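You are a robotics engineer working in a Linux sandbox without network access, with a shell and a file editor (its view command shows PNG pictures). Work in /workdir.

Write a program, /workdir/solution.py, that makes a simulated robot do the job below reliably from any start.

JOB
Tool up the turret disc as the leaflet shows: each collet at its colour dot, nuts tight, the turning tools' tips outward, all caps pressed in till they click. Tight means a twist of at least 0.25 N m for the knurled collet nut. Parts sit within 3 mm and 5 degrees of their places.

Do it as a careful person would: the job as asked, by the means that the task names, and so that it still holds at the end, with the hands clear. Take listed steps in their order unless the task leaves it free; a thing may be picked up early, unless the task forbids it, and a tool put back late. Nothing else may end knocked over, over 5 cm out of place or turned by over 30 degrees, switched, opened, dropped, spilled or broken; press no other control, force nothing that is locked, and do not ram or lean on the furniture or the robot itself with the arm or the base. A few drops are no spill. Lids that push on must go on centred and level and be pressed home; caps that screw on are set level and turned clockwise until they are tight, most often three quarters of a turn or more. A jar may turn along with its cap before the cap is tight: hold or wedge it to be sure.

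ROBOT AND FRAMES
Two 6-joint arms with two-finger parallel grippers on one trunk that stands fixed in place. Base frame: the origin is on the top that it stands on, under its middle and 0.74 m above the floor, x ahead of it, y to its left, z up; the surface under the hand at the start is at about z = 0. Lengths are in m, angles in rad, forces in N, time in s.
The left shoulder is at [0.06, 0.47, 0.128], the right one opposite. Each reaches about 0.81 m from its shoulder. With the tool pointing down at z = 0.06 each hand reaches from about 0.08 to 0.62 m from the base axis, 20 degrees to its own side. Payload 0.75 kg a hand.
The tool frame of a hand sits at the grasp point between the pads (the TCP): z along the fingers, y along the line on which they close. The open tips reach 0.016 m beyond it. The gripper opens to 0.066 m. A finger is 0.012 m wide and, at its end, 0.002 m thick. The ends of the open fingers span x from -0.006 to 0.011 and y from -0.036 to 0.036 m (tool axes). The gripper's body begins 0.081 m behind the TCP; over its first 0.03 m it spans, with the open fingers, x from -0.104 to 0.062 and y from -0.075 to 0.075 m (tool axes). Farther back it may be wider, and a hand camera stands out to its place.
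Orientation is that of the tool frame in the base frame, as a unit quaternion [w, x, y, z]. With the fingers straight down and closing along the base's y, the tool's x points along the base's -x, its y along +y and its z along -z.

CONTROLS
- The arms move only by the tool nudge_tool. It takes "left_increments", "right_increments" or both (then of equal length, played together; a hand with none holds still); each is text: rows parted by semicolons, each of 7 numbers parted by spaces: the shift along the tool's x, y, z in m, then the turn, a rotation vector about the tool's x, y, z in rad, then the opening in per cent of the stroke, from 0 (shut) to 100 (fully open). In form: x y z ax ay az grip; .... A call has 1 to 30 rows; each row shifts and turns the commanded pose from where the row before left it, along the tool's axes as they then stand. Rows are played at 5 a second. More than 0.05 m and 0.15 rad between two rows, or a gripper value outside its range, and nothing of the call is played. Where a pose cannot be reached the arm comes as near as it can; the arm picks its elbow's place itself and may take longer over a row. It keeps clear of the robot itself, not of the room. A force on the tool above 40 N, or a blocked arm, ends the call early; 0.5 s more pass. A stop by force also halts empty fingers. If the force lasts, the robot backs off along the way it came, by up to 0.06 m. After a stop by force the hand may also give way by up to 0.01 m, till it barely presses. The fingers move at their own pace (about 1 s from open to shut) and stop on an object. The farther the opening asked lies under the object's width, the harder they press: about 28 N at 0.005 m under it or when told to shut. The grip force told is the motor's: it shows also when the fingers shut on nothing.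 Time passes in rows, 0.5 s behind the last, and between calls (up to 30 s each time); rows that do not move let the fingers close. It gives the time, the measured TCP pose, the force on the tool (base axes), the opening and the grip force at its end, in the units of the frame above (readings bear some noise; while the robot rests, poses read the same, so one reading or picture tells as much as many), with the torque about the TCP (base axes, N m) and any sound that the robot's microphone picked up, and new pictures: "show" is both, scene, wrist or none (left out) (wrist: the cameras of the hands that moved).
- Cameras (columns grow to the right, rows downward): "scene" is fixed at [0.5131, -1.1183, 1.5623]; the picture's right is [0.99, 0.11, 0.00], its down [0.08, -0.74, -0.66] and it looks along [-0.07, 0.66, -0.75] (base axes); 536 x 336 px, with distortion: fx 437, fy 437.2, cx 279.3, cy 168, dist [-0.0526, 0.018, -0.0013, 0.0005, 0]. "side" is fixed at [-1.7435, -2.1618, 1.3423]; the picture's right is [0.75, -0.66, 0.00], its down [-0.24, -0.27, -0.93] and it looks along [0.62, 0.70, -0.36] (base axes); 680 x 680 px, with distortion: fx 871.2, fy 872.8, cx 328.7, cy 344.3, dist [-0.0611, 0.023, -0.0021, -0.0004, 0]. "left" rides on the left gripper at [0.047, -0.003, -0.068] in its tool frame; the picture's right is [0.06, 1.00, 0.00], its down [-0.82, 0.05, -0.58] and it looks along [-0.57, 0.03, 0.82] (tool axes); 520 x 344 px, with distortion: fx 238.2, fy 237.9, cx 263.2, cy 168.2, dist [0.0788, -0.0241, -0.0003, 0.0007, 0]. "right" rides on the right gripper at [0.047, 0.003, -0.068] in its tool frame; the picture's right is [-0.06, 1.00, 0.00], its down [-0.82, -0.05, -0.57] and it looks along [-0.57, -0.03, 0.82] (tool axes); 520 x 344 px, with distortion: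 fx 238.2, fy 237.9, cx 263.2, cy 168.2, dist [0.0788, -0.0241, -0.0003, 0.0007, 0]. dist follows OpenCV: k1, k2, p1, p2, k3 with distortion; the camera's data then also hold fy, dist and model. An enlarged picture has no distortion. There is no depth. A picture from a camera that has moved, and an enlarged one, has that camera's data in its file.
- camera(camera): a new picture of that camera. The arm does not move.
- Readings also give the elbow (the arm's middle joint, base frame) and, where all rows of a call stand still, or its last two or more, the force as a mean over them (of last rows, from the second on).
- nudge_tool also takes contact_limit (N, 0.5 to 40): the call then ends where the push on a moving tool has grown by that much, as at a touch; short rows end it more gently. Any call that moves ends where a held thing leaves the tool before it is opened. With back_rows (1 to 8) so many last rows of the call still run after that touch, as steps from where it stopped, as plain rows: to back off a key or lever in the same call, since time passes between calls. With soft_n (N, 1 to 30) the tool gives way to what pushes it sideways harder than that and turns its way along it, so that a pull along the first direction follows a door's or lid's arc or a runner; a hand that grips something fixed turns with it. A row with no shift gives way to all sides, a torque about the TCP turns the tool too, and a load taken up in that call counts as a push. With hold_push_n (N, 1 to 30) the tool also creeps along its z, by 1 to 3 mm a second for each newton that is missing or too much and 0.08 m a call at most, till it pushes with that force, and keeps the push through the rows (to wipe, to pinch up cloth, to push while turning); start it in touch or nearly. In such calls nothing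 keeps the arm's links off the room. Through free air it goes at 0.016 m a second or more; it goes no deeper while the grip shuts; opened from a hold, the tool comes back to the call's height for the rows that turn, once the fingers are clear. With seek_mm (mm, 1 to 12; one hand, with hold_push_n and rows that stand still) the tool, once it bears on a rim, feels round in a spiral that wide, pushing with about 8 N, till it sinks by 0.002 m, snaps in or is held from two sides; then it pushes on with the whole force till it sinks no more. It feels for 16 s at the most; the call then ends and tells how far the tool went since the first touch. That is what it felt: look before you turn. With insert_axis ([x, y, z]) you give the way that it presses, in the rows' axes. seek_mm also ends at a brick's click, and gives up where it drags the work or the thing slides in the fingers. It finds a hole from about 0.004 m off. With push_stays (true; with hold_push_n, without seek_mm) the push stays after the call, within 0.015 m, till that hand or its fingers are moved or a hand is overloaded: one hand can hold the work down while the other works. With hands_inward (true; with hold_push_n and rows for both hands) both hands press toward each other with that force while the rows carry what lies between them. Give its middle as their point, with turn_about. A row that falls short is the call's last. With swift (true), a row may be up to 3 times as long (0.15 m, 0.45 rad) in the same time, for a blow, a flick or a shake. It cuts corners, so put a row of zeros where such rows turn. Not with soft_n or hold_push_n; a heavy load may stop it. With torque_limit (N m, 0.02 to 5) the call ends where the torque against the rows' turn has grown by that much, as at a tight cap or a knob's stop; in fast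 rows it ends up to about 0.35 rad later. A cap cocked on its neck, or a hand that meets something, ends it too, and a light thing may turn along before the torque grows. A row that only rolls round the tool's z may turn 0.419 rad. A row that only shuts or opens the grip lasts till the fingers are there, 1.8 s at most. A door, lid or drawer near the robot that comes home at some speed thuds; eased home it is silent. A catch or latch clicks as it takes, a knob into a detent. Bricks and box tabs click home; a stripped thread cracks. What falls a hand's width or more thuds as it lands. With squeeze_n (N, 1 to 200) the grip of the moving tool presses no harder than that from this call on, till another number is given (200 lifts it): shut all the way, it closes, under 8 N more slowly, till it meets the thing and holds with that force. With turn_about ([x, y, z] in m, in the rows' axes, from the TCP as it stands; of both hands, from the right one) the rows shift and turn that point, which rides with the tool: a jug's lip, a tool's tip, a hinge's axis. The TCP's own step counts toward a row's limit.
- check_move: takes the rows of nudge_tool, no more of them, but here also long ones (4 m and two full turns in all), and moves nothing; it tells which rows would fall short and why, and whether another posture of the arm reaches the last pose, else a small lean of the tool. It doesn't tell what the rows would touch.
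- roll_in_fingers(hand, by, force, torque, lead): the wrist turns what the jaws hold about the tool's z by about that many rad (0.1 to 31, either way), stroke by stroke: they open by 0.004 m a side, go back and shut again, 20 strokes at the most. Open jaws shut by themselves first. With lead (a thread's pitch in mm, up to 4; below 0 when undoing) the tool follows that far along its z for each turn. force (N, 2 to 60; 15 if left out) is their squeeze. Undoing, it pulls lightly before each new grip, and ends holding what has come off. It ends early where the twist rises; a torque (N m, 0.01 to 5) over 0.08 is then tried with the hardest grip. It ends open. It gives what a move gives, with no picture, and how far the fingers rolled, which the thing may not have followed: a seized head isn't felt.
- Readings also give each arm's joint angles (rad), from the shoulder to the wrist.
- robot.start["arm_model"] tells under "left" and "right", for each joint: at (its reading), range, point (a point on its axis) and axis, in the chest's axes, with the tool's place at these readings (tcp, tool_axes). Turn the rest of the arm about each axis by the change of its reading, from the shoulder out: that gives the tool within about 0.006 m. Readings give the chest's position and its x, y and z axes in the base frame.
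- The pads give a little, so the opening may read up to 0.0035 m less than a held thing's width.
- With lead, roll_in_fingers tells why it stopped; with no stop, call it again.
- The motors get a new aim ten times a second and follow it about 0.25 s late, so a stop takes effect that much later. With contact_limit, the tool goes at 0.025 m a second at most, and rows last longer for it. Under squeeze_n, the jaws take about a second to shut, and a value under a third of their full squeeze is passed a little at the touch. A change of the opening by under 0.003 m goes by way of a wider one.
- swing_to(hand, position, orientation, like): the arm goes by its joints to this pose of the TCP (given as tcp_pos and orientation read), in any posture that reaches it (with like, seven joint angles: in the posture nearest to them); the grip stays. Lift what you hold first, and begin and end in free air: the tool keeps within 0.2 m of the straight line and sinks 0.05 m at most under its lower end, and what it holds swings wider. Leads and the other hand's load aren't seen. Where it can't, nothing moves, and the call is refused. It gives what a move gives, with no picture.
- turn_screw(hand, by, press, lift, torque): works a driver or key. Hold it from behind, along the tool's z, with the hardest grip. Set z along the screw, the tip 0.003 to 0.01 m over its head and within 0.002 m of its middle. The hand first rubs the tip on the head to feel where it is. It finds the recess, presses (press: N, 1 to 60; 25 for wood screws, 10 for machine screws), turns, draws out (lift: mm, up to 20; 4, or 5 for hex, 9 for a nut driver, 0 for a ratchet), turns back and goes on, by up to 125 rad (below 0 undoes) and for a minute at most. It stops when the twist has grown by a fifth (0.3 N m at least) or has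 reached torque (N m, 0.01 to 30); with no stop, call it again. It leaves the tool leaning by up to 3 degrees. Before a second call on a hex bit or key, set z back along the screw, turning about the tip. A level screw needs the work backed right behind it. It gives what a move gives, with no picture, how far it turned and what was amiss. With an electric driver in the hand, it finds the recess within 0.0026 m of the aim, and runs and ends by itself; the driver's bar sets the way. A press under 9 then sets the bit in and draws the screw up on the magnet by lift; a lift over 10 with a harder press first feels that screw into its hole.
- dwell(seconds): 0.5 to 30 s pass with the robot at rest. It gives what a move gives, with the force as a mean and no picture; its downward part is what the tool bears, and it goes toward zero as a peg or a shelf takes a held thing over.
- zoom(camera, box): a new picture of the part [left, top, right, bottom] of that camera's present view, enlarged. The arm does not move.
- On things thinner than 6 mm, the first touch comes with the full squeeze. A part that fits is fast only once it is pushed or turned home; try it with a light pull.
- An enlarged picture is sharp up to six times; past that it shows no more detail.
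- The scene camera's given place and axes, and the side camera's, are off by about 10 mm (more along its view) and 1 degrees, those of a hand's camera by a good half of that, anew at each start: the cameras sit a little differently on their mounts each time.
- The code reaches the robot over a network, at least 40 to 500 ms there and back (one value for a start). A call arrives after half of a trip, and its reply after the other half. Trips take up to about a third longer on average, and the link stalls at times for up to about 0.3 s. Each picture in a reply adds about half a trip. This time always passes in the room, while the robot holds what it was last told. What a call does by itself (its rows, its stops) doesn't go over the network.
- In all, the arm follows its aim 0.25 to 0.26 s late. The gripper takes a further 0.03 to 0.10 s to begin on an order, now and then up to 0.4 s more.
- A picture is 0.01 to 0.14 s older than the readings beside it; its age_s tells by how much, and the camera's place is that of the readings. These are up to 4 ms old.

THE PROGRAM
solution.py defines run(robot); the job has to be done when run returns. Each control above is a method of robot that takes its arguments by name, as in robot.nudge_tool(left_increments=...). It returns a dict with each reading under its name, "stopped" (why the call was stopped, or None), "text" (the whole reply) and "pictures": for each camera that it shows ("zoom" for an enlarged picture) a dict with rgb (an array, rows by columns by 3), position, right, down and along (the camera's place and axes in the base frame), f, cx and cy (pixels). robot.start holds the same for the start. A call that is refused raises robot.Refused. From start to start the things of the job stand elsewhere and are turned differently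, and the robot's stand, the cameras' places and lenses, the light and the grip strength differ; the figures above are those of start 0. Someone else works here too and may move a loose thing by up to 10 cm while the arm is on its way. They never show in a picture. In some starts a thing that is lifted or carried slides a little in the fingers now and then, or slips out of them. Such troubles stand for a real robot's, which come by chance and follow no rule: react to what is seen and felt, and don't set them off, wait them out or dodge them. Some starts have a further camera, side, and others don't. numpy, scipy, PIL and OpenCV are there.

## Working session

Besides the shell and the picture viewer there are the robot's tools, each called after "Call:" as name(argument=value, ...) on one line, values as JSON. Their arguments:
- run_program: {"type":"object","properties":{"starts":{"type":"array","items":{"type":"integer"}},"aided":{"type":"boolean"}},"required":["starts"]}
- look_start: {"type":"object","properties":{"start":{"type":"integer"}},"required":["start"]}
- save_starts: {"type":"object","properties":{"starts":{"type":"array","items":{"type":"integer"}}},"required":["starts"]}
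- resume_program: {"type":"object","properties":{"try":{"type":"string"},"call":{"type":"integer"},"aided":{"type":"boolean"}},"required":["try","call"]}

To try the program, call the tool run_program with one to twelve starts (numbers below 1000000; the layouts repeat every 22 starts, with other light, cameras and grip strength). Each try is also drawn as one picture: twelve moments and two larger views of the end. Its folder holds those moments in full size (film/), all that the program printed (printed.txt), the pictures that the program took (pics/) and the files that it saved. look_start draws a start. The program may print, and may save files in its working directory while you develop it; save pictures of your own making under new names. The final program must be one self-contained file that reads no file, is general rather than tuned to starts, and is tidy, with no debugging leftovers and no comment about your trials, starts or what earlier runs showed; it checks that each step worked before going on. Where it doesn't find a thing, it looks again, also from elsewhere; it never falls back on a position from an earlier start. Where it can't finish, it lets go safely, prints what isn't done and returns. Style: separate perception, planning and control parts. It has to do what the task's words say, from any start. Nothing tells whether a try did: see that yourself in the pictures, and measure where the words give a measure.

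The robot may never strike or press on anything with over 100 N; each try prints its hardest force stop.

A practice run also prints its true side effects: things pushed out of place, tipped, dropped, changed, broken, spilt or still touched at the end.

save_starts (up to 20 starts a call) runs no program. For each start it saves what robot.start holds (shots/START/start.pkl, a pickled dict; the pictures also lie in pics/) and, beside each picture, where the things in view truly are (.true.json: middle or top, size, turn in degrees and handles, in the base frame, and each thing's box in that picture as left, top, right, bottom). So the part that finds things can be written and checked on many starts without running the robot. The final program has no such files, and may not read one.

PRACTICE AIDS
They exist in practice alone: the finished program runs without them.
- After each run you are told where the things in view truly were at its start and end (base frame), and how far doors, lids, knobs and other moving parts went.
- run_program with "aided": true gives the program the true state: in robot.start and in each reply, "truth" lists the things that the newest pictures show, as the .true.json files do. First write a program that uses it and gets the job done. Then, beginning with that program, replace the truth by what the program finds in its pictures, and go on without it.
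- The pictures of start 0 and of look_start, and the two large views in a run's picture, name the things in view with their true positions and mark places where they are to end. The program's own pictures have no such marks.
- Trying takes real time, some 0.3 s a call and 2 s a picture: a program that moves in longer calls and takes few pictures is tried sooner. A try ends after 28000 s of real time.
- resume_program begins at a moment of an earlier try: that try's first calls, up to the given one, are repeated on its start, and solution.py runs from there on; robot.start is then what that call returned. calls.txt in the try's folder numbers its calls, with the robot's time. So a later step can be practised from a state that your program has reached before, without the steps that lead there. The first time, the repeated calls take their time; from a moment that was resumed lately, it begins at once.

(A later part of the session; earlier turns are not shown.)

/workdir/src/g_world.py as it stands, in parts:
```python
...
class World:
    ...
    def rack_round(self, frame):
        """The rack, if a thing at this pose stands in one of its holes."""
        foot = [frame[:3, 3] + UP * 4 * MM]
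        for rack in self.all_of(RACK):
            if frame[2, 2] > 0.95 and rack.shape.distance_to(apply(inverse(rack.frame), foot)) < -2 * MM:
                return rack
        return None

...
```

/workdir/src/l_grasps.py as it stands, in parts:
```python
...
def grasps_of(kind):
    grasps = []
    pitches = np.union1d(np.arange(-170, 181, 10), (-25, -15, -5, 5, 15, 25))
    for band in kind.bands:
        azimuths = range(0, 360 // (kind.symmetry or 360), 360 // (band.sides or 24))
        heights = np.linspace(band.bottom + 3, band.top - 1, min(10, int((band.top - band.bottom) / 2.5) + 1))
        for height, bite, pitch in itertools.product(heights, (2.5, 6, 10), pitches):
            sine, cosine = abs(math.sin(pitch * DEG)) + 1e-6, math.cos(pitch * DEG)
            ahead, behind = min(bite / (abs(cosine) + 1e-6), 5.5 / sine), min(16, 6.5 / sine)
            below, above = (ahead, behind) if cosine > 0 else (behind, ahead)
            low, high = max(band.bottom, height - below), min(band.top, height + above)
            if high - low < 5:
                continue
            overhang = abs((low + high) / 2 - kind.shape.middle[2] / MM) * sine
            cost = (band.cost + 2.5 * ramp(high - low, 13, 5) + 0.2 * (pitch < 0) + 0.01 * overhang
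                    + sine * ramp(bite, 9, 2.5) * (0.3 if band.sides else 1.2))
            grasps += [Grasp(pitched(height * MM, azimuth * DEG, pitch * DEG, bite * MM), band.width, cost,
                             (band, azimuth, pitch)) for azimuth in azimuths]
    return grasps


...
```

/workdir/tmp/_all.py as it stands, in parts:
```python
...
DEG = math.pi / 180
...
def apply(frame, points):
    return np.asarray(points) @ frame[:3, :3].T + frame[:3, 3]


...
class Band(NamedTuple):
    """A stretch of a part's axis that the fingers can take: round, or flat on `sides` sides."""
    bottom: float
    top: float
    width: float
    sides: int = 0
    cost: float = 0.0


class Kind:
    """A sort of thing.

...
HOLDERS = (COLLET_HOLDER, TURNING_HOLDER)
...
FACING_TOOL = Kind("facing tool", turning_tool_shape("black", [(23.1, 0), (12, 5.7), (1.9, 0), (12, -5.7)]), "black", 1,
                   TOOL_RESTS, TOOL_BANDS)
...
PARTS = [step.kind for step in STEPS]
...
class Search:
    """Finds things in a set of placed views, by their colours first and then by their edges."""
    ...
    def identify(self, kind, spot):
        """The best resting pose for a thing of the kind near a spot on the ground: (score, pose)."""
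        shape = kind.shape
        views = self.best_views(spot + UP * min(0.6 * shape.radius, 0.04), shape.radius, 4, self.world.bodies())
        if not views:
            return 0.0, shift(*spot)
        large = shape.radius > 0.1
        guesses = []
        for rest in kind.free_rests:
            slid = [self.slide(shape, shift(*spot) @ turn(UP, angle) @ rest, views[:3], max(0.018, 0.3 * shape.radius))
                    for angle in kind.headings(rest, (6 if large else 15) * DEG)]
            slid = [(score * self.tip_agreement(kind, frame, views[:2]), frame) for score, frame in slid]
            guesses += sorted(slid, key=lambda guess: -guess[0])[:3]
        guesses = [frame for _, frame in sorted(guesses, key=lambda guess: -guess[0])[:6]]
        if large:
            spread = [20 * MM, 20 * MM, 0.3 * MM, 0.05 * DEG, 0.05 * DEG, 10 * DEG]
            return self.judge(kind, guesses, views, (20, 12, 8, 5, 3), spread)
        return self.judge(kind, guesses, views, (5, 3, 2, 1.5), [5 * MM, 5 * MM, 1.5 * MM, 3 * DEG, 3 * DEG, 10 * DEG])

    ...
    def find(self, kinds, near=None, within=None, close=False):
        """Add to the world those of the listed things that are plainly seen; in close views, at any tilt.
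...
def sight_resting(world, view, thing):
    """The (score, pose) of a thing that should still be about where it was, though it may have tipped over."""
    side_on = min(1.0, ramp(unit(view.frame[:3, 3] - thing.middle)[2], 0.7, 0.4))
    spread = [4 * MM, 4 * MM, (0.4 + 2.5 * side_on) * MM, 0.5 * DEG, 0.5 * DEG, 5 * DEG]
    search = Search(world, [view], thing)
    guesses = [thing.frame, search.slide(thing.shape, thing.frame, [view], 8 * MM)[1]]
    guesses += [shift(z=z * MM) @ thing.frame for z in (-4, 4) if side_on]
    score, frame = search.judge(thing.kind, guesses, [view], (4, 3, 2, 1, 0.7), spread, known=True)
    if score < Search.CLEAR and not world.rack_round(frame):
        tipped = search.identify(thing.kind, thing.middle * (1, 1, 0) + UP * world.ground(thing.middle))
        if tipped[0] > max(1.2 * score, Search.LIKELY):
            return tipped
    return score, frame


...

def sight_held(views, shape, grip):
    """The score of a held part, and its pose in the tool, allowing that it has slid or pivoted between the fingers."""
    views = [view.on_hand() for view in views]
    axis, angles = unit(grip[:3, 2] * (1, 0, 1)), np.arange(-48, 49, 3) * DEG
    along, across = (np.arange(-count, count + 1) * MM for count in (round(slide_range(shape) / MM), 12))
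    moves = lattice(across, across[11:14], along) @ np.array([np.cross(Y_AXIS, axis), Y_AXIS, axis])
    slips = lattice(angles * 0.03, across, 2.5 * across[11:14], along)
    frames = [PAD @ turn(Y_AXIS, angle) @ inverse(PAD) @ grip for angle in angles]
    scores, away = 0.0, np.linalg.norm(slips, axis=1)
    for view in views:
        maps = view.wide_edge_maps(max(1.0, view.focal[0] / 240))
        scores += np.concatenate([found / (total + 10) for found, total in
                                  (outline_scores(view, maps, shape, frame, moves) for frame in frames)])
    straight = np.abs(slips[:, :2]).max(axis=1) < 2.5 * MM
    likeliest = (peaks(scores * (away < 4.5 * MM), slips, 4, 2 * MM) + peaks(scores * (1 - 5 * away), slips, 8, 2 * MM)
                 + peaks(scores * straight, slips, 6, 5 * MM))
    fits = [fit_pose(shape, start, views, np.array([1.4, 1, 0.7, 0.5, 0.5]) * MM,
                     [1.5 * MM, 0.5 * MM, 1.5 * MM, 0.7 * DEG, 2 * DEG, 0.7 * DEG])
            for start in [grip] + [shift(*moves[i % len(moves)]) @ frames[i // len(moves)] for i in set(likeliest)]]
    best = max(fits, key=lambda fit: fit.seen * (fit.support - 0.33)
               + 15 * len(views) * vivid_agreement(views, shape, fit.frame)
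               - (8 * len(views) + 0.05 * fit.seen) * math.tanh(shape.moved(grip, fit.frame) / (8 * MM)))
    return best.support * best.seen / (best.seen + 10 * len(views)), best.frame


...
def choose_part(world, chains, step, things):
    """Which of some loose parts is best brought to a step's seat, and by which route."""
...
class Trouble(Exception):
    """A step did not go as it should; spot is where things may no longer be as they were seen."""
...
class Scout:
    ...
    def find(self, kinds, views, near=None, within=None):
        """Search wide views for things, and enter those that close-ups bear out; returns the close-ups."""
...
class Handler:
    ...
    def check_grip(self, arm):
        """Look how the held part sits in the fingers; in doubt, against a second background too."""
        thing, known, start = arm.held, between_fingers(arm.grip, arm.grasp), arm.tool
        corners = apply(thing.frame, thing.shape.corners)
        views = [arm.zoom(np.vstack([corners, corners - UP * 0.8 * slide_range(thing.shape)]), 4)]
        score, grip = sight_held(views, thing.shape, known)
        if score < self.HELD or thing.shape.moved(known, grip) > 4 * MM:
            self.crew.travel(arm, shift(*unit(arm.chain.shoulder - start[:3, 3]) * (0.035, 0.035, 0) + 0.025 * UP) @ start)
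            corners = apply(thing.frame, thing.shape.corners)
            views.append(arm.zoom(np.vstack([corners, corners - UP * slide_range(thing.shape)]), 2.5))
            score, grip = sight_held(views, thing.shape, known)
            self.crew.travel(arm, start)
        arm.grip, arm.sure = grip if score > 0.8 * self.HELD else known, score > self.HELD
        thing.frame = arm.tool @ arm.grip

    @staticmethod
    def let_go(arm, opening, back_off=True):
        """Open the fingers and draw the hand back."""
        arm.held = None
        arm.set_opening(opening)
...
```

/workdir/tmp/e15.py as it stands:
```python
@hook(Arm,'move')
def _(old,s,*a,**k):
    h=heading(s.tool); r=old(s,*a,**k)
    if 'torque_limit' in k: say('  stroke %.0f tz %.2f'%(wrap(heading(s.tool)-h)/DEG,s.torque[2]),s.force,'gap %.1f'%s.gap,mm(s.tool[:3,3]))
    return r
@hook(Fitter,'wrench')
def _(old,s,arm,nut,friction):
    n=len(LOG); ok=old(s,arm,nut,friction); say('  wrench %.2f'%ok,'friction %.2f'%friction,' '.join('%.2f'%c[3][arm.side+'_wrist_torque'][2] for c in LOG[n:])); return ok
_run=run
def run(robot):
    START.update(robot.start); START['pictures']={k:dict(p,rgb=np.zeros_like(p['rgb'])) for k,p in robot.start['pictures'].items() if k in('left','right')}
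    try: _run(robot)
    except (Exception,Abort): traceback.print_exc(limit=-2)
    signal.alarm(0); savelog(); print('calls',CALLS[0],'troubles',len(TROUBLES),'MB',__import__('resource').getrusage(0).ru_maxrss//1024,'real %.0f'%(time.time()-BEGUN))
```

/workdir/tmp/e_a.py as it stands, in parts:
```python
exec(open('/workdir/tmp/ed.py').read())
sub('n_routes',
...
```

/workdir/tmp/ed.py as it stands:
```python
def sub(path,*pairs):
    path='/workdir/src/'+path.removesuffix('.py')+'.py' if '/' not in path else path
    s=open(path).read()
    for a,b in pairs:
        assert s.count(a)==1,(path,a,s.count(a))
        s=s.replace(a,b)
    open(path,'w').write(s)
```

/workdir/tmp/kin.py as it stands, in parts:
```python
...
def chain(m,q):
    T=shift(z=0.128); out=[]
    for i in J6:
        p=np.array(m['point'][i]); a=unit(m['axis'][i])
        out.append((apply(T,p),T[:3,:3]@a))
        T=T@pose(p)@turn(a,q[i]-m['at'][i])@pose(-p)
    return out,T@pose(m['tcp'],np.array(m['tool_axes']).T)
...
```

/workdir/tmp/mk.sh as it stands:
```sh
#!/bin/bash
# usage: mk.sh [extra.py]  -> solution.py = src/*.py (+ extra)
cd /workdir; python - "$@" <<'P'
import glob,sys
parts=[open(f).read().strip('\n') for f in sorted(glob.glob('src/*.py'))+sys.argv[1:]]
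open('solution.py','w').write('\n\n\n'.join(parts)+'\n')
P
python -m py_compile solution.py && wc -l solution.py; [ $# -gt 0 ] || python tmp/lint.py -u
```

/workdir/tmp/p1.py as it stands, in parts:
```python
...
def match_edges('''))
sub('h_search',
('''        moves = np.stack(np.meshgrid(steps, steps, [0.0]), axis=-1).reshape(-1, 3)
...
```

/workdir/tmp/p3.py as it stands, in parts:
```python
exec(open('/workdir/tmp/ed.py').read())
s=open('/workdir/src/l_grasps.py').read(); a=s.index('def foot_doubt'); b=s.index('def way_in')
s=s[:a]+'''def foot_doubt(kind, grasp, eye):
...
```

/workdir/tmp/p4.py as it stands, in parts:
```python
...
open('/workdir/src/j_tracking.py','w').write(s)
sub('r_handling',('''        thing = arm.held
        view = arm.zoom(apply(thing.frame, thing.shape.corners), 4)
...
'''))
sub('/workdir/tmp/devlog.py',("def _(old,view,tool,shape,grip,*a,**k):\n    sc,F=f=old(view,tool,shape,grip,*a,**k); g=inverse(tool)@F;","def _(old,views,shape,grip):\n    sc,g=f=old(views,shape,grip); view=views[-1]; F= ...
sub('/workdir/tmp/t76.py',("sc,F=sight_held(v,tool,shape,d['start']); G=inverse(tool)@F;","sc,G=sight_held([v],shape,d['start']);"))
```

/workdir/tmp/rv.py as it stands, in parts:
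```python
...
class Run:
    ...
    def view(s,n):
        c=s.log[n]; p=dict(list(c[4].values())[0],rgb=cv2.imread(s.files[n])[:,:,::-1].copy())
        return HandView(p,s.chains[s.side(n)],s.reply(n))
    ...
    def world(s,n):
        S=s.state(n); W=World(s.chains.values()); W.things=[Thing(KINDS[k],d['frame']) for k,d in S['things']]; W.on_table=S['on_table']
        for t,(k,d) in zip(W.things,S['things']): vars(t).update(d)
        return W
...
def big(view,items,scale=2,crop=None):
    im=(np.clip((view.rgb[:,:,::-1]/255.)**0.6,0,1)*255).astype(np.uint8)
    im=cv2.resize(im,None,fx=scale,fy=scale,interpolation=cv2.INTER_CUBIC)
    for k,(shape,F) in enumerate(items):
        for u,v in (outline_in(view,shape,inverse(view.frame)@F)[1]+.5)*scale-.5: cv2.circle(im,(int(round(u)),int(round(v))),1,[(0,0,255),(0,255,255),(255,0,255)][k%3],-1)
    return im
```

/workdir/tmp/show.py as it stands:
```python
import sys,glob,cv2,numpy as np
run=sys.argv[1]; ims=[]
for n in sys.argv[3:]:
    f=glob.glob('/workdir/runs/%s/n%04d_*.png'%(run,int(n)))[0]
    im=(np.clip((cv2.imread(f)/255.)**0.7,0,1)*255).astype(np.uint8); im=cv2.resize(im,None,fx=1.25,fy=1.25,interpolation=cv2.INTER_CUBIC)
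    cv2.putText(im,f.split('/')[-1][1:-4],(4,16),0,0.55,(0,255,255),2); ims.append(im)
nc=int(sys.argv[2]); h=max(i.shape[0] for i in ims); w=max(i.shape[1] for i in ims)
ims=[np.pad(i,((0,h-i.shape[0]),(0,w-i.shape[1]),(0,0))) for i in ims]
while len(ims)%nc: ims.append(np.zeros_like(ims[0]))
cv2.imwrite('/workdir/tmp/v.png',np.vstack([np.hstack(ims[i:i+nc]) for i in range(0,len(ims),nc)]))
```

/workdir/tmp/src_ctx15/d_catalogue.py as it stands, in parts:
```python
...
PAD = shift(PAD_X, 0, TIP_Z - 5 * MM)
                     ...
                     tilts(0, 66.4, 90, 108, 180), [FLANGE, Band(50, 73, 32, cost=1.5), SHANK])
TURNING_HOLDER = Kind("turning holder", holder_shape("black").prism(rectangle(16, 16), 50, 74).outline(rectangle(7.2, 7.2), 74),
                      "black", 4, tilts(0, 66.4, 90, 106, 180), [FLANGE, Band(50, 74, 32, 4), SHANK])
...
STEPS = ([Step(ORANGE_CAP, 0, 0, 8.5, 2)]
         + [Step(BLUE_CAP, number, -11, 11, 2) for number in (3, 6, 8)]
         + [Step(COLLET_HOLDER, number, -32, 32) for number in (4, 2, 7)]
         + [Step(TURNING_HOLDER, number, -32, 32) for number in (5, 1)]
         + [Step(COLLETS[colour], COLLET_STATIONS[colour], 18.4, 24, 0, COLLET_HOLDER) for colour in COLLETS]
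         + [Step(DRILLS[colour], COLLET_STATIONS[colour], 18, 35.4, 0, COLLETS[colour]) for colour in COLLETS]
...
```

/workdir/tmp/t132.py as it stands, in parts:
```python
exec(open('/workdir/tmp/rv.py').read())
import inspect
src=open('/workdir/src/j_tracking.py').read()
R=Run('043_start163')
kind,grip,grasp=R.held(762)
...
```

View /workdir/tmp/v.png

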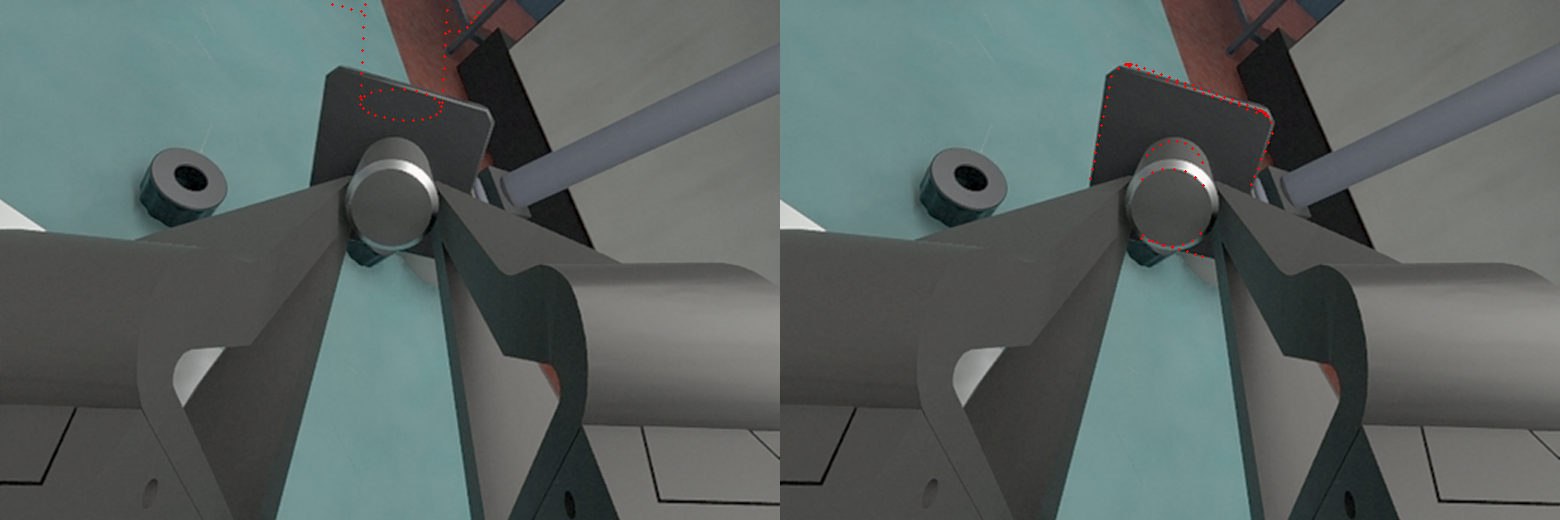

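```bash
cd /workdir && sed -n 140,242p src/d_catalogue.py | grep -n "HOLDER\|stands" | cut -c1-200; cat > tmp/t133.py <<'E'
exec(open('/workdir/tmp/rv.py').read())
R=Run('043_start163'); chains=list(R.chains.values())
step=[s for s in STEPS if s.kind.name=='turning holder'][-1]; print(step)
src=open('/workdir/src/l_grasps.py').read()
for w in (0.01,0.08,0.15):
    exec(src.replace('0.01 * overhang','%g * overhang'%w))
    W=R.world(747); W.setbacks=[]
    t=[t for t in W.things if t.kind is step.kind and not t.fitted][0]
    t0=time.time(); th,r=choose_part(W,chains,step,[t]); 
    d=lambda h: h.grasp and (h.chain.side,h.grasp.width,h.grasp.family[1:],np.round(apply(h.grasp.frame,PAD[:3,3])*1000))
    print(w,round(r.cost,1),r.way,d(r.start),d(r.taker),round(time.time()-t0,1))
print(step.kind.shape.middle)
E
python3 tmp/t133.py; grep -a -h "hand over" -B4 -A4 runs/04[0-3]_*/dev.txt runs/03[6-9]_*/dev.txt | grep -a "pick.*holder" | cut -c1-120
```

```text
9:        self.stands = np.ptp(shape.corners[shape.corners[:, 2] < MM, 0]) > 15 * MM or len(rests) == 1
10:        self.free_rests = self.rests if self.stands else self.rests[1:]
43:COLLET_HOLDER = Kind("collet holder", holder_shape("steel").lathe([(16, 50), (16, 73), (15.1, 74)]).circle(13, 74),
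46:TURNING_HOLDER = Kind("turning holder", holder_shape("black").prism(rectangle(16, 16), 50, 74).outline(rectangle(7.2, 7.2), 74),
48:HOLDERS = (COLLET_HOLDER, TURNING_HOLDER)
97:         + [Step(COLLET_HOLDER, number, -32, 32) for number in (4, 2, 7)]
98:         + [Step(TURNING_HOLDER, number, -32, 32) for number in (5, 1)]
99:         + [Step(COLLETS[colour], COLLET_STATIONS[colour], 18.4, 24, 0, COLLET_HOLDER) for colour in COLLETS]
101:         + [Step(NUT, number, 31, 17, 5.5, COLLET_HOLDER, 49) for number in (7, 4, 2)]
102:         + [Step(FACING_TOOL, 1, 18, 24, 0, TURNING_HOLDER), Step(THREADING_TOOL, 5, 18, 24, 0, TURNING_HOLDER)])
the turning holder at station 1
0.01 10.2 air ('left', 18, (75, np.int64(120)), array([-1., -4.,  9.])) ('right', 32, (0, np.int64(40)), array([ 1., -0., 61.])) 1.0
0.08 12.2 seat ('left', 32, (0, np.int64(50)), array([ 2.,  0., 68.])) None 0.9
0.15 13.1 table ('left', 18, (60, np.int64(100)), array([ 1.,  2., 21.])) None 1.2
[0.    0.    0.037]
[675] pick turning holder [558.  352.5  39.2] up -1.0 l p180 h45 w46 c0.0 o62
[587] pick turning holder [491.2 165.8  34.9] up -1.0 l p180 h48 w46 c0.5 o62
[747] pick turning holder [190.  541.2  24.1] up 0.0 l p119 h11 w18 c0.4 o34
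[624] pick turning holder [541.8 185.1  35.7] up -1.0 l p160 h44 w46 c0.1 o62
```

```bash
cd /workdir && grep -n -A2 "^COLLET_HOLDER\|^TURNING_HOLDER\|^SHANK\|^HOLDER" src/d_catalogue.py | cut -c1-170; grep -a -h "holder" runs/04[0-3]_*/dev.txt runs/03[5-9]_*/dev.txt | grep -a -c "pick"; grep -a "w18" runs/04[0-3]_*/dev.txt runs/03[5-9]_*/dev.txt | grep -a -v "043_start163" | cut -c1-160 | head
```

```text
182:COLLET_HOLDER = Kind("collet holder", holder_shape("steel").lathe([(16, 50), (16, 73), (15.1, 74)]).circle(13, 74),
183-                     "steel", 4,
184-                     tilts(0, 66.4, 90, 108, 180), [FLANGE, Band(50, 73, 32, cost=1.5), SHANK])
185:TURNING_HOLDER = Kind("turning holder", holder_shape("black").prism(rectangle(16, 16), 50, 74).outline(rectangle(7.2, 7.2), 74),
186-                      "black", 4, tilts(0, 66.4, 90, 106, 180), [FLANGE, Band(50, 74, 32, 4), SHANK])
187:HOLDERS = (COLLET_HOLDER, TURNING_HOLDER)
188-COLLETS = {colour: Kind(colour + " collet", collet_shape(colour, mouth), colour, 0, tilts(0, 86, 180),
189-                        [Band(22, 34, 25), Band(0, 20, 22.5, cost=2)])
274
runs/040_start156/dev.txt:[269] pick blue cap [219.1 235.8  15.7] up -0.0 l p100 h5 w18 c2.1 o34
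runs/040_start156/dev.txt:[282] set down [289.3 754.7   7.9] up 0.5 l p100 h5 w18 c0.6 o34
runs/043_start157/dev.txt:[388] pick blue cap [262.4 309.6  12.3] up -1.0 l p180 h9 w18 c0.0 o34
runs/043_start157/dev.txt:[401] hand over [246.   70.4 220. ] l p-179 h11 w18 c0.9 o30 | r p29 h16 w32 c0.5 o44
runs/043_start165/dev.txt:[437] pick collet holder [137.  355.6  24. ] up -0.0 l p100 h19 w18 c1.0 o34
runs/043_start165/dev.txt:[452] set down [443.  729.4   8.3] up 0.4 l p99 h18 w18 c1.4 o26
runs/043_start170/dev.txt:[285] pick blue cap [404.1 155.8  11.7] up -1.0 l p180 h9 w18 c0.0 o34
runs/043_start170/dev.txt:[299] hand over [246.   70.4 220. ] l p179 h10 w18 c0.9 o30 | r p29 h16 w32 c0.5 o44
runs/039_start148/dev.txt:[506] pick collet holder [281.6 127.   38.5] up -1.0 r p140 h14 w18 c0.3 o34
```

```bash
cd /workdir && grep -n "SHANK" src/d_catalogue.py | head -2; sed -n '/\[437\] pick collet holder/,+14p' runs/043_start165/dev.txt | cut -c1-150;  sed -n '/\[506\] pick collet holder/,+8p' runs/039_start148/dev.txt | cut -c1-150
```

```text
181:FLANGE, SHANK = Band(32, 50, 46, 4), Band(0, 32, 18, cost=3)
184:                     tilts(0, 66.4, 90, 108, 180), [FLANGE, Band(50, 73, 32, cost=1.5), SHANK])
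[437] pick collet holder [137.  355.6  24. ] up -0.0 l p100 h19 w18 c1.0 o34
[440]  pre 0.68 [ 0.2  0.1 -2. ]
[447]  grabbed gap 19.3 [-0.9  0.2  0.2 -0.1 -0.1 -0.5]
[452] set down [443.  729.4   8.3] up 0.4 l p99 h18 w18 c1.4 o26
[455]  held 0.26 [-0.7  0.   3.4] [-0.1 -4.8  0.1]
[457]  held 0.31 [-1.   0.3  1.9] [-1.4 -6.8  0.5]
[490] pick collet holder [460.3 699.7  25.7] up 0.4 l p19 h40 w46 c0.7 o62
[492]  pre 0.58 [-1.5  1.   1.8]
[498]  grabbed gap 45.8 [-0.9 -0.7 -0.4 -0.2 -0.1 -0. ]
[503] insert the collet holder at station 7 l p19 h40 w46 c0.2 o62
[506]  held 0.52 [-0.6  0.5 -0.5] [ 0.1 -0.1 -0.1]
[508]  seat disc 0.80/177 [ 0.7 -0.2  0.3]
[521]  lower True (0.3, 0) 0.4,1.1,48 -0.4,0.7,45 0.5,-0.2,40 0.2,-0.6,36 1.1,0.2,34 0.6,0.3,30 0.3,0.2,25 0.2,0.5,17 0.4,0.4,9 0.3,0.5,2 0.3,0.5,1
[528]  done 0.55 [0.5 0.1 1. ] tilt 0.2
[528] == the turning holder at station 5 t=835 real 685
[506] pick collet holder [281.6 127.   38.5] up -1.0 r p140 h14 w18 c0.3 o34
[509]  pre 0.72 [-7.4  6.3 -1.3]
[509] pick collet holder [274.2 133.2  37.3] up 1.0 l p4 h39 w46 c0.8 o62
[512]  pre 0.72 [ 2.   0.2 -0.5]
[518]  grabbed gap 45.6 [ 0.9  0.6  0.5 -0.6 -0.5 -0.6]
[523] insert the collet holder at station 7 l p4 h39 w46 c0.0 o62
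[526]  held 0.57 [-0.1  0.4  0.3] [ 0.4  0.3 -0.6]
[528]  seat disc 0.74/257 [ 0.5 -0.6 -0.1]
[538]  lower False (0.3, 0) 0.2,-0.7,49 1.0,1.0,48 1.1,1.0,44 0.6,1.2,40 -0.5,0.9,35 -0.6,1.0,34 -0.5,1.0,31 0.8,1.6,30 0.4,1.2,30(7N) 0.1,1.1,30(9N)
```

```bash
cd /workdir && grep -n "sight_held" tmp/e15.py tmp/devlog.py | cut -c1-200; grep -n -A8 "sight_held" tmp/e15.py | cut -c1-220 | head -20; python3 - <<'E'
exec(open('tmp/ed.py').read())
sub('d_catalogue',
('''    """A stretch of a part's axis that the fingers can take: round, or flat on `sides` sides."""''',
 '''    """A stretch of a part's axis that the fingers can take: round, or flat on `sides` sides.

    balance is the cost of each millimetre by which the part's middle hangs out beside the fingers.
    """'''),
("""    cost: float = 0.0


class Kind""","""    cost: float = 0.0
    balance: float = 0.01


class Kind"""),
("Band(0, 32, 18, cost=3)","Band(0, 32, 18, cost=3, balance=0.12)"))
sub('l_grasps',("0.01 * overhang","band.balance * overhang"))
sub('j_tracking',
("def sight_held(views, shape, grip):","def sight_held(views, shape, grip, swing=48):"),
('''    """The score of a held part, and its pose in the tool, allowing that it has slid or pivoted between the fingers."""''',
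 '''    """The score of a held part, and its pose in the tool, allowing that it has slid, or swung by so many degrees."""'''),
("np.arange(-48, 49, 3) * DEG","np.arange(-swing, swing + 1, 3) * DEG"))
sub('r_handling',
("""            score, grip = sight_held(views, thing.shape, known)
            self.crew""","""            score, grip = sight_held(views, thing.shape, known, 90 if thing.kind in HOLDERS else 48)
            self.crew"""),
("""        thing.frame = arm.tool @ arm.grip

    @staticmethod
    def let_go""","""        thing.frame = arm.tool @ arm.grip
        if arm.grip[:3, 2] @ known[:3, 2] < 0.87:
            raise Trouble(f"the {thing.kind.name} has swung round in the fingers")

    @staticmethod
    def let_go"""))
E
```

```text
tmp/devlog.py:57:@hook(None,'sight_held')
```

```bash
cd /workdir; grep -a -n "DROP facing" -A14 runs/043_start165/dev.txt | cut -c1-150 | head -30; grep -a -n "DROP facing" -A8 runs/043_start160/dev.txt | cut -c1-150 | head -12; ls runs/043_start165 | grep pre | tail -9 | tr '\n' ' '
```

```text
275:[1470] DROP facing tool [ 432.1 -234.6  186.9]
276-[1472] TROUBLE the facing tool slipped from the right hand
277-[1494] pick facing tool [ 447.5 -238.    40.4] up 1.0 r p50 h33 w12 c1.7 o28
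278-[1496]  pre 0.29 [ 1.7 -0.4  0.1]
279-[1496] TROUBLE the facing tool is not where it was seen
280-[1533]  done 0.14 [ 0.1 -0.5 -4.7] tilt 0.5
281-[1675] pick facing tool [ 454.5 -231.    39.3] up 1.0 r p-25 h55 w12 c0.3 o28
282-[1677]  pre 0.20 [0.5 0.5 0. ]
283-[1677] TROUBLE the facing tool is not where it was seen
284-[1698] pick facing tool [ 448.4 -238.1   40.8] up 1.0 r p59 h59 w12 c2.0 o28
285-[1700]  pre 0.22 [-1.3  0.6 -0.1]
286-[1700] TROUBLE the facing tool is not where it was seen
287-[1722] pick facing tool [ 448.2 -237.1   40.7] up 1.0 r p-25 h55 w12 c0.8 o28
288-[1724]  pre 0.21 [ 0.6 -0.2 -0.1]
289-[1724] TROUBLE the facing tool is not where it was seen
279:[1457] DROP facing tool [ 419.  -163.5  184.2]
280-[1458]     thud 
281-[1459] TROUBLE the facing tool slipped from the right hand
282-[1502]  done 0.10 [ 0.1 -0.1  0.2] tilt 0.4
283-[1781] GAVE UP no facing tool was found
284-[1781] == clear t=3262 real 2713
285-[1782] == the threading tool at station 5 t=3284 real 2727
286-[1782] pick threading tool [ 463.5 -413.8   38.5] up 1.0 r p59 h61 w12 c1.4 o28
287-[1785]  pre 0.61 [ 0.9  0.7 -0. ]
n1496_pre.png n1677_pre.png n1700_pre.png n1724_pre.png n1747_pre.png n1771_pre.png n1773_pre.png n1796_pre.png n1802_pre.png 
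```

```bash
cd /workdir && sed -n 57,64p tmp/devlog.py | cut -c1-200; python3 tmp/show.py 043_start165 3 1496 1677 1700
```

```text
@hook(None,'sight_held')
def _(old,views,shape,grip):
    sc,g=f=old(views,shape,grip); view=views[-1]; F=view.frame@inverse(view.chain.true_mount())@g; note(view,[(shape,F)],'held')
    FITS.append((CALLS[0],'held',F)); say(' held %.2f'%sc,mm(apply(g,shape.middle)-apply(grip,shape.middle)),rotvec(g[:3,:3]@grip[:3,:3].T)/DEG); return f
@hook(None,'sight_fixed')
def _(old,world,view,thing,frame,reach):
    f=old(world,view,thing,frame,reach); note(view,[(thing.shape,f.frame)]+[(t.shape,t.frame) for t in world.things if t.frame[2,3]>.06 and t.kind in PARTS and not t.fitted],'seat')
    say(' seat %s %.2f/%d'%(thing.kind.name,f.support,f.seen),mm(apply(f.frame,thing.shape.middle)-apply(frame,thing.shape.middle))); return f
```

View /workdir/tmp/v.png

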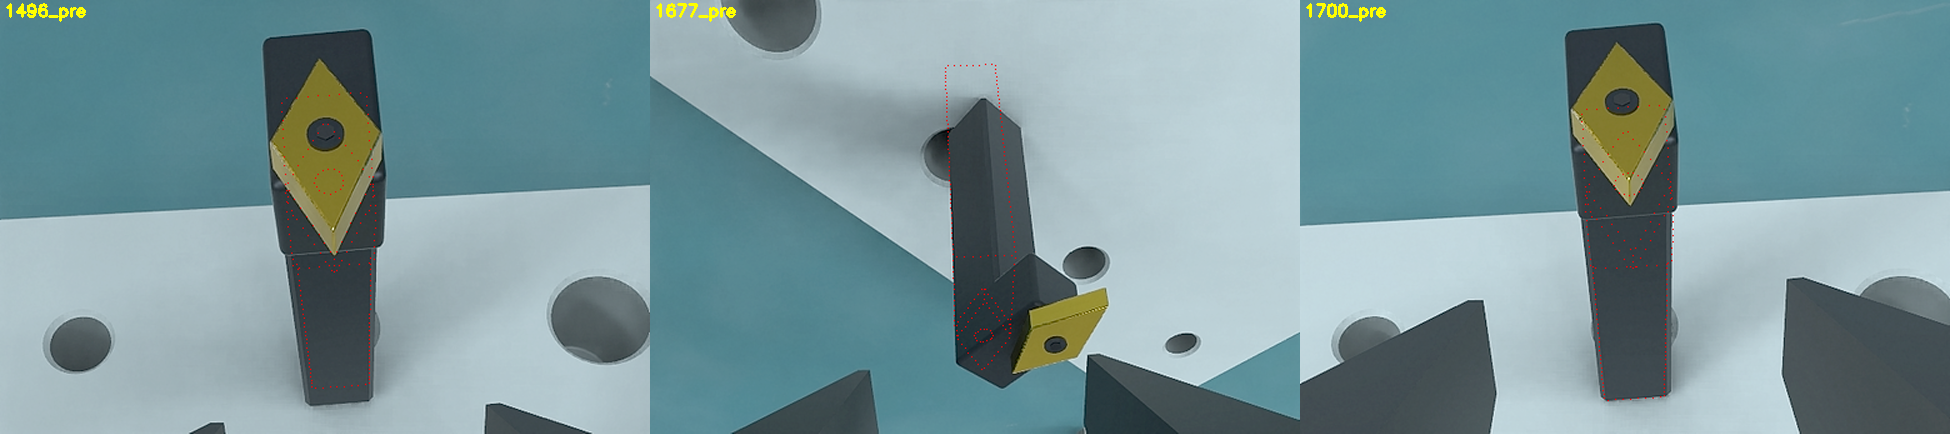

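```bash
cd /workdir && python3 - <<'E'
exec(open('tmp/ed.py').read())
sub('h_search',("        for rest in kind.free_rests:\n            slid","        for rest in kind.rests if kind in self.world.handled else kind.free_rests:\n            slid"),
('''"""The best resting pose for a thing of the kind near a spot on the ground: (score, pose)."""''',
 '''"""The best resting pose for a thing of the kind near a spot on the ground: (score, pose).

        A slender part that has been handled may have landed on its foot.
        """'''))
sub('j_tracking',("if score < Search.CLEAR and not world.rack_round(frame):","if score < Search.CLEAR and (thing.kind in world.handled or not world.rack_round(frame)):"))
sub('/workdir/tmp/devlog.py',("def _(old,views,shape,grip):\n    sc,g=f=old(views,shape,grip);","def _(old,views,shape,grip,*a):\n    sc,g=f=old(views,shape,grip,*a);"))
E
tmp/mk.sh tmp/devlog.py tmp/e15.py; cat src/g_world.py | sed -n 1,81p | grep -n -A8 "def rack_round\|def has_room\|def ground" ; cat > tmp/t134.py <<'E'
exec(open('/workdir/tmp/rv.py').read())
R=Run('043_start165'); ims=[]
for n in (1496,1677,1700):
    W=R.world(n); W.handled=set(PARTS); t=[t for t in W.things if t.kind is FACING_TOOL][0]
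    v=R.view(n); sc,f=sight_resting(W,v,t); print(n,round(sc,2),np.round(apply(f,t.shape.middle)*1000),round(f[2,2],2)); ims.append(big(v,[(t.shape,f)],1.2))
cv2.imwrite('/workdir/tmp/v.png',np.hstack(ims))
R=Run('043_start160')
W=R.world(1459); W.handled=set(PARTS); W.things=[t for t in W.things if t.kind is not FACING_TOOL]
ns=[n for n in R.files if 1459<n<1500]; wide=[R.view(n) for n in ns if R.log[n][1]=='camera']; close=[R.view(n) for n in ns if R.log[n][1]=='zoom']
print(len(wide),len(close))
f,d=Search(W,wide).find([FACING_TOOL],np.array([.419,-.163,0]),.35); print([(np.round(t.middle*1000),round(t.frame[2,2],2)) for t in f],[(round(s,2),np.round(F[:3,3]*1000),round(F[2,2],2)) for s,k,F in d[:4]])
W.things=[t for t in W.things if t.kind is not FACING_TOOL]
f,d=Search(W,close).find([FACING_TOOL],np.array([.419,-.163,0]),.35,close=True); print([(np.round(t.middle*1000),round(t.frame[2,2],2)) for t in f],[(round(s,2),np.round(F[:3,3]*1000),round(F[2,2],2)) for s,k,F in d[:4]])
E
python3 tmp/t134.py
```

```text
3196 solution.py
40:    def rack_round(self, frame):
41-        """The rack, if a thing at this pose stands in one of its holes."""
42-        foot = [frame[:3, 3] + UP * 4 * MM]
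43-        for rack in self.all_of(RACK):
44-            if frame[2, 2] > 0.95 and rack.shape.distance_to(apply(inverse(rack.frame), foot)) < -2 * MM:
45-                return rack
46-        return None
47-
48:    def has_room(self, shape, frame, *apart_from):
49-        """Whether a shape could be at this pose without lying inside a known thing."""
50-        core = apply(frame, shape.middle + 0.75 * (np.vstack([shape.corners, shape.middle]) - shape.middle))
51-        return all(other.distance_to(apply(inverse(place), core)).min() > -2 * MM
52-                   for other, place in self.bodies(self.rack_round(frame), *apart_from))
53-
54:    def ground(self, points):
55-        """The height of the level surface that a thing would rest on at each point."""
56-        heights = np.zeros(points.shape[:-1])
57-        for thing in self.things:
58-            if thing.kind in (DISC, PLATE, RACK, ARM_BASE):
59-                local = apply(inverse(thing.frame), points)[..., :2]
60-                for solid in thing.shape.solids:
61-                    walls = np.abs(solid.normals[:, 2]) < 0.5
62-                    inside = (local @ solid.normals[walls, :2].T < solid.offsets[walls]).all(axis=-1)
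1496 0.73 [ 435. -235.   64.] 1.0
1677 0.58 [ 436. -232.   63.] 1.0
1700 0.86 [ 435. -235.   64.] 1.0
11 6
[(array([ 418., -163.,   35.]), np.float64(1.0))] []
[] [(np.float64(0.27), array([ 468., -415.,   29.]), np.float64(1.0))]
```

```bash
cd /workdir && cat tmp/drop.py; grep -n "wrench\|tighten" tmp/e15.py tmp/devlog.py | cut -c1-160; cp -r src tmp/src_ctx16a
```

```text
BUDGET[:]=[3600,45]; DROP=dict(due=set(),now=None); Job.ATTEMPTS=10
@hook(Arm,'send')
def _(old,s,steps,**k):
    if s.held and len(steps)>=12 and DROP['now'] in DROP['due'] and 'torque_limit' not in k:
        DROP['due'].discard(DROP['now']); n=int(len(steps)*DROP['rng'].uniform(0.15,0.85))
        old(s,steps[:n]); thing,s.held=s.held,None
        say('DROP',thing.kind.name,mm(thing.middle)); print('DROP',thing.kind.name,mm(thing.middle).round())
        s.opening=min(66,s.gap+10); old(s,[np.zeros(6)]); s.opening=0; s.held=thing; s.command=s.joints
        return old(s,[np.zeros(6)])
    return old(s,steps,**k)
@hook(Job,'work')
def _(old,s):
    seed=int(abs(sum(s.crew.link.reply['left_tcp_pos'])+3*sum(s.crew.link.reply['right_tcp_pos']))*1e4); DROP['rng']=rng=np.random.default_rng(seed)
    DROP['due']={STEPS[i] for i in (rng.integers(0,4),rng.integers(4,9),rng.integers(9,12),rng.integers(12,15),rng.integers(15,18),rng.integers(18,20))}
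    s.persist("the survey", s.scout.survey)
    while s.to_do:
        DROP['now']=step=s.to_do[0]
        try: s.persist(step, lambda: s.advance(step))
        except GiveUp as e:
            print('GAVE UP',step,e); say('GAVE UP',e); checkpoint(s.crew,'gaveup'); DROP['now']=None; s.persist('clear', s.withdraw)
            s.to_do[1:]=[x for x in s.to_do[1:] if x.number!=step.number or step.kind in DRILLS.values()]
        del s.to_do[0]
tmp/e15.py:6:@hook(Fitter,'wrench')
tmp/e15.py:8:    n=len(LOG); ok=old(s,arm,nut,friction); say('  wrench %.2f'%ok,'friction %.2f'%friction,' '.join('%.2f'%c[3][arm.side+'_wrist_torque'][2] for c
tmp/devlog.py:79:@hook(Fitter,'tighten')
```

```bash
cd /workdir && sed -i 's/(rng.integers(0,4),rng.integers(4,9),rng.integers(9,12),rng.integers(12,15),rng.integers(15,18),rng.integers(18,20))/(rng.integers(0,12),rng.integers(12,20))/; s/BUDGET\[:\]=\[3600,45\]/BUDGET[:]=[3000,25]/; s/Job.ATTEMPTS=10/Job.ATTEMPTS=12/' tmp/drop.py && tmp/mk.sh | grep -v "unused local\|neighbors\|__str__"; cp solution.py tmp/final_candidate.py; tmp/mk.sh tmp/devlog.py tmp/e15.py tmp/drop.py
```

```text
3061 solution.py
3220 solution.py
```

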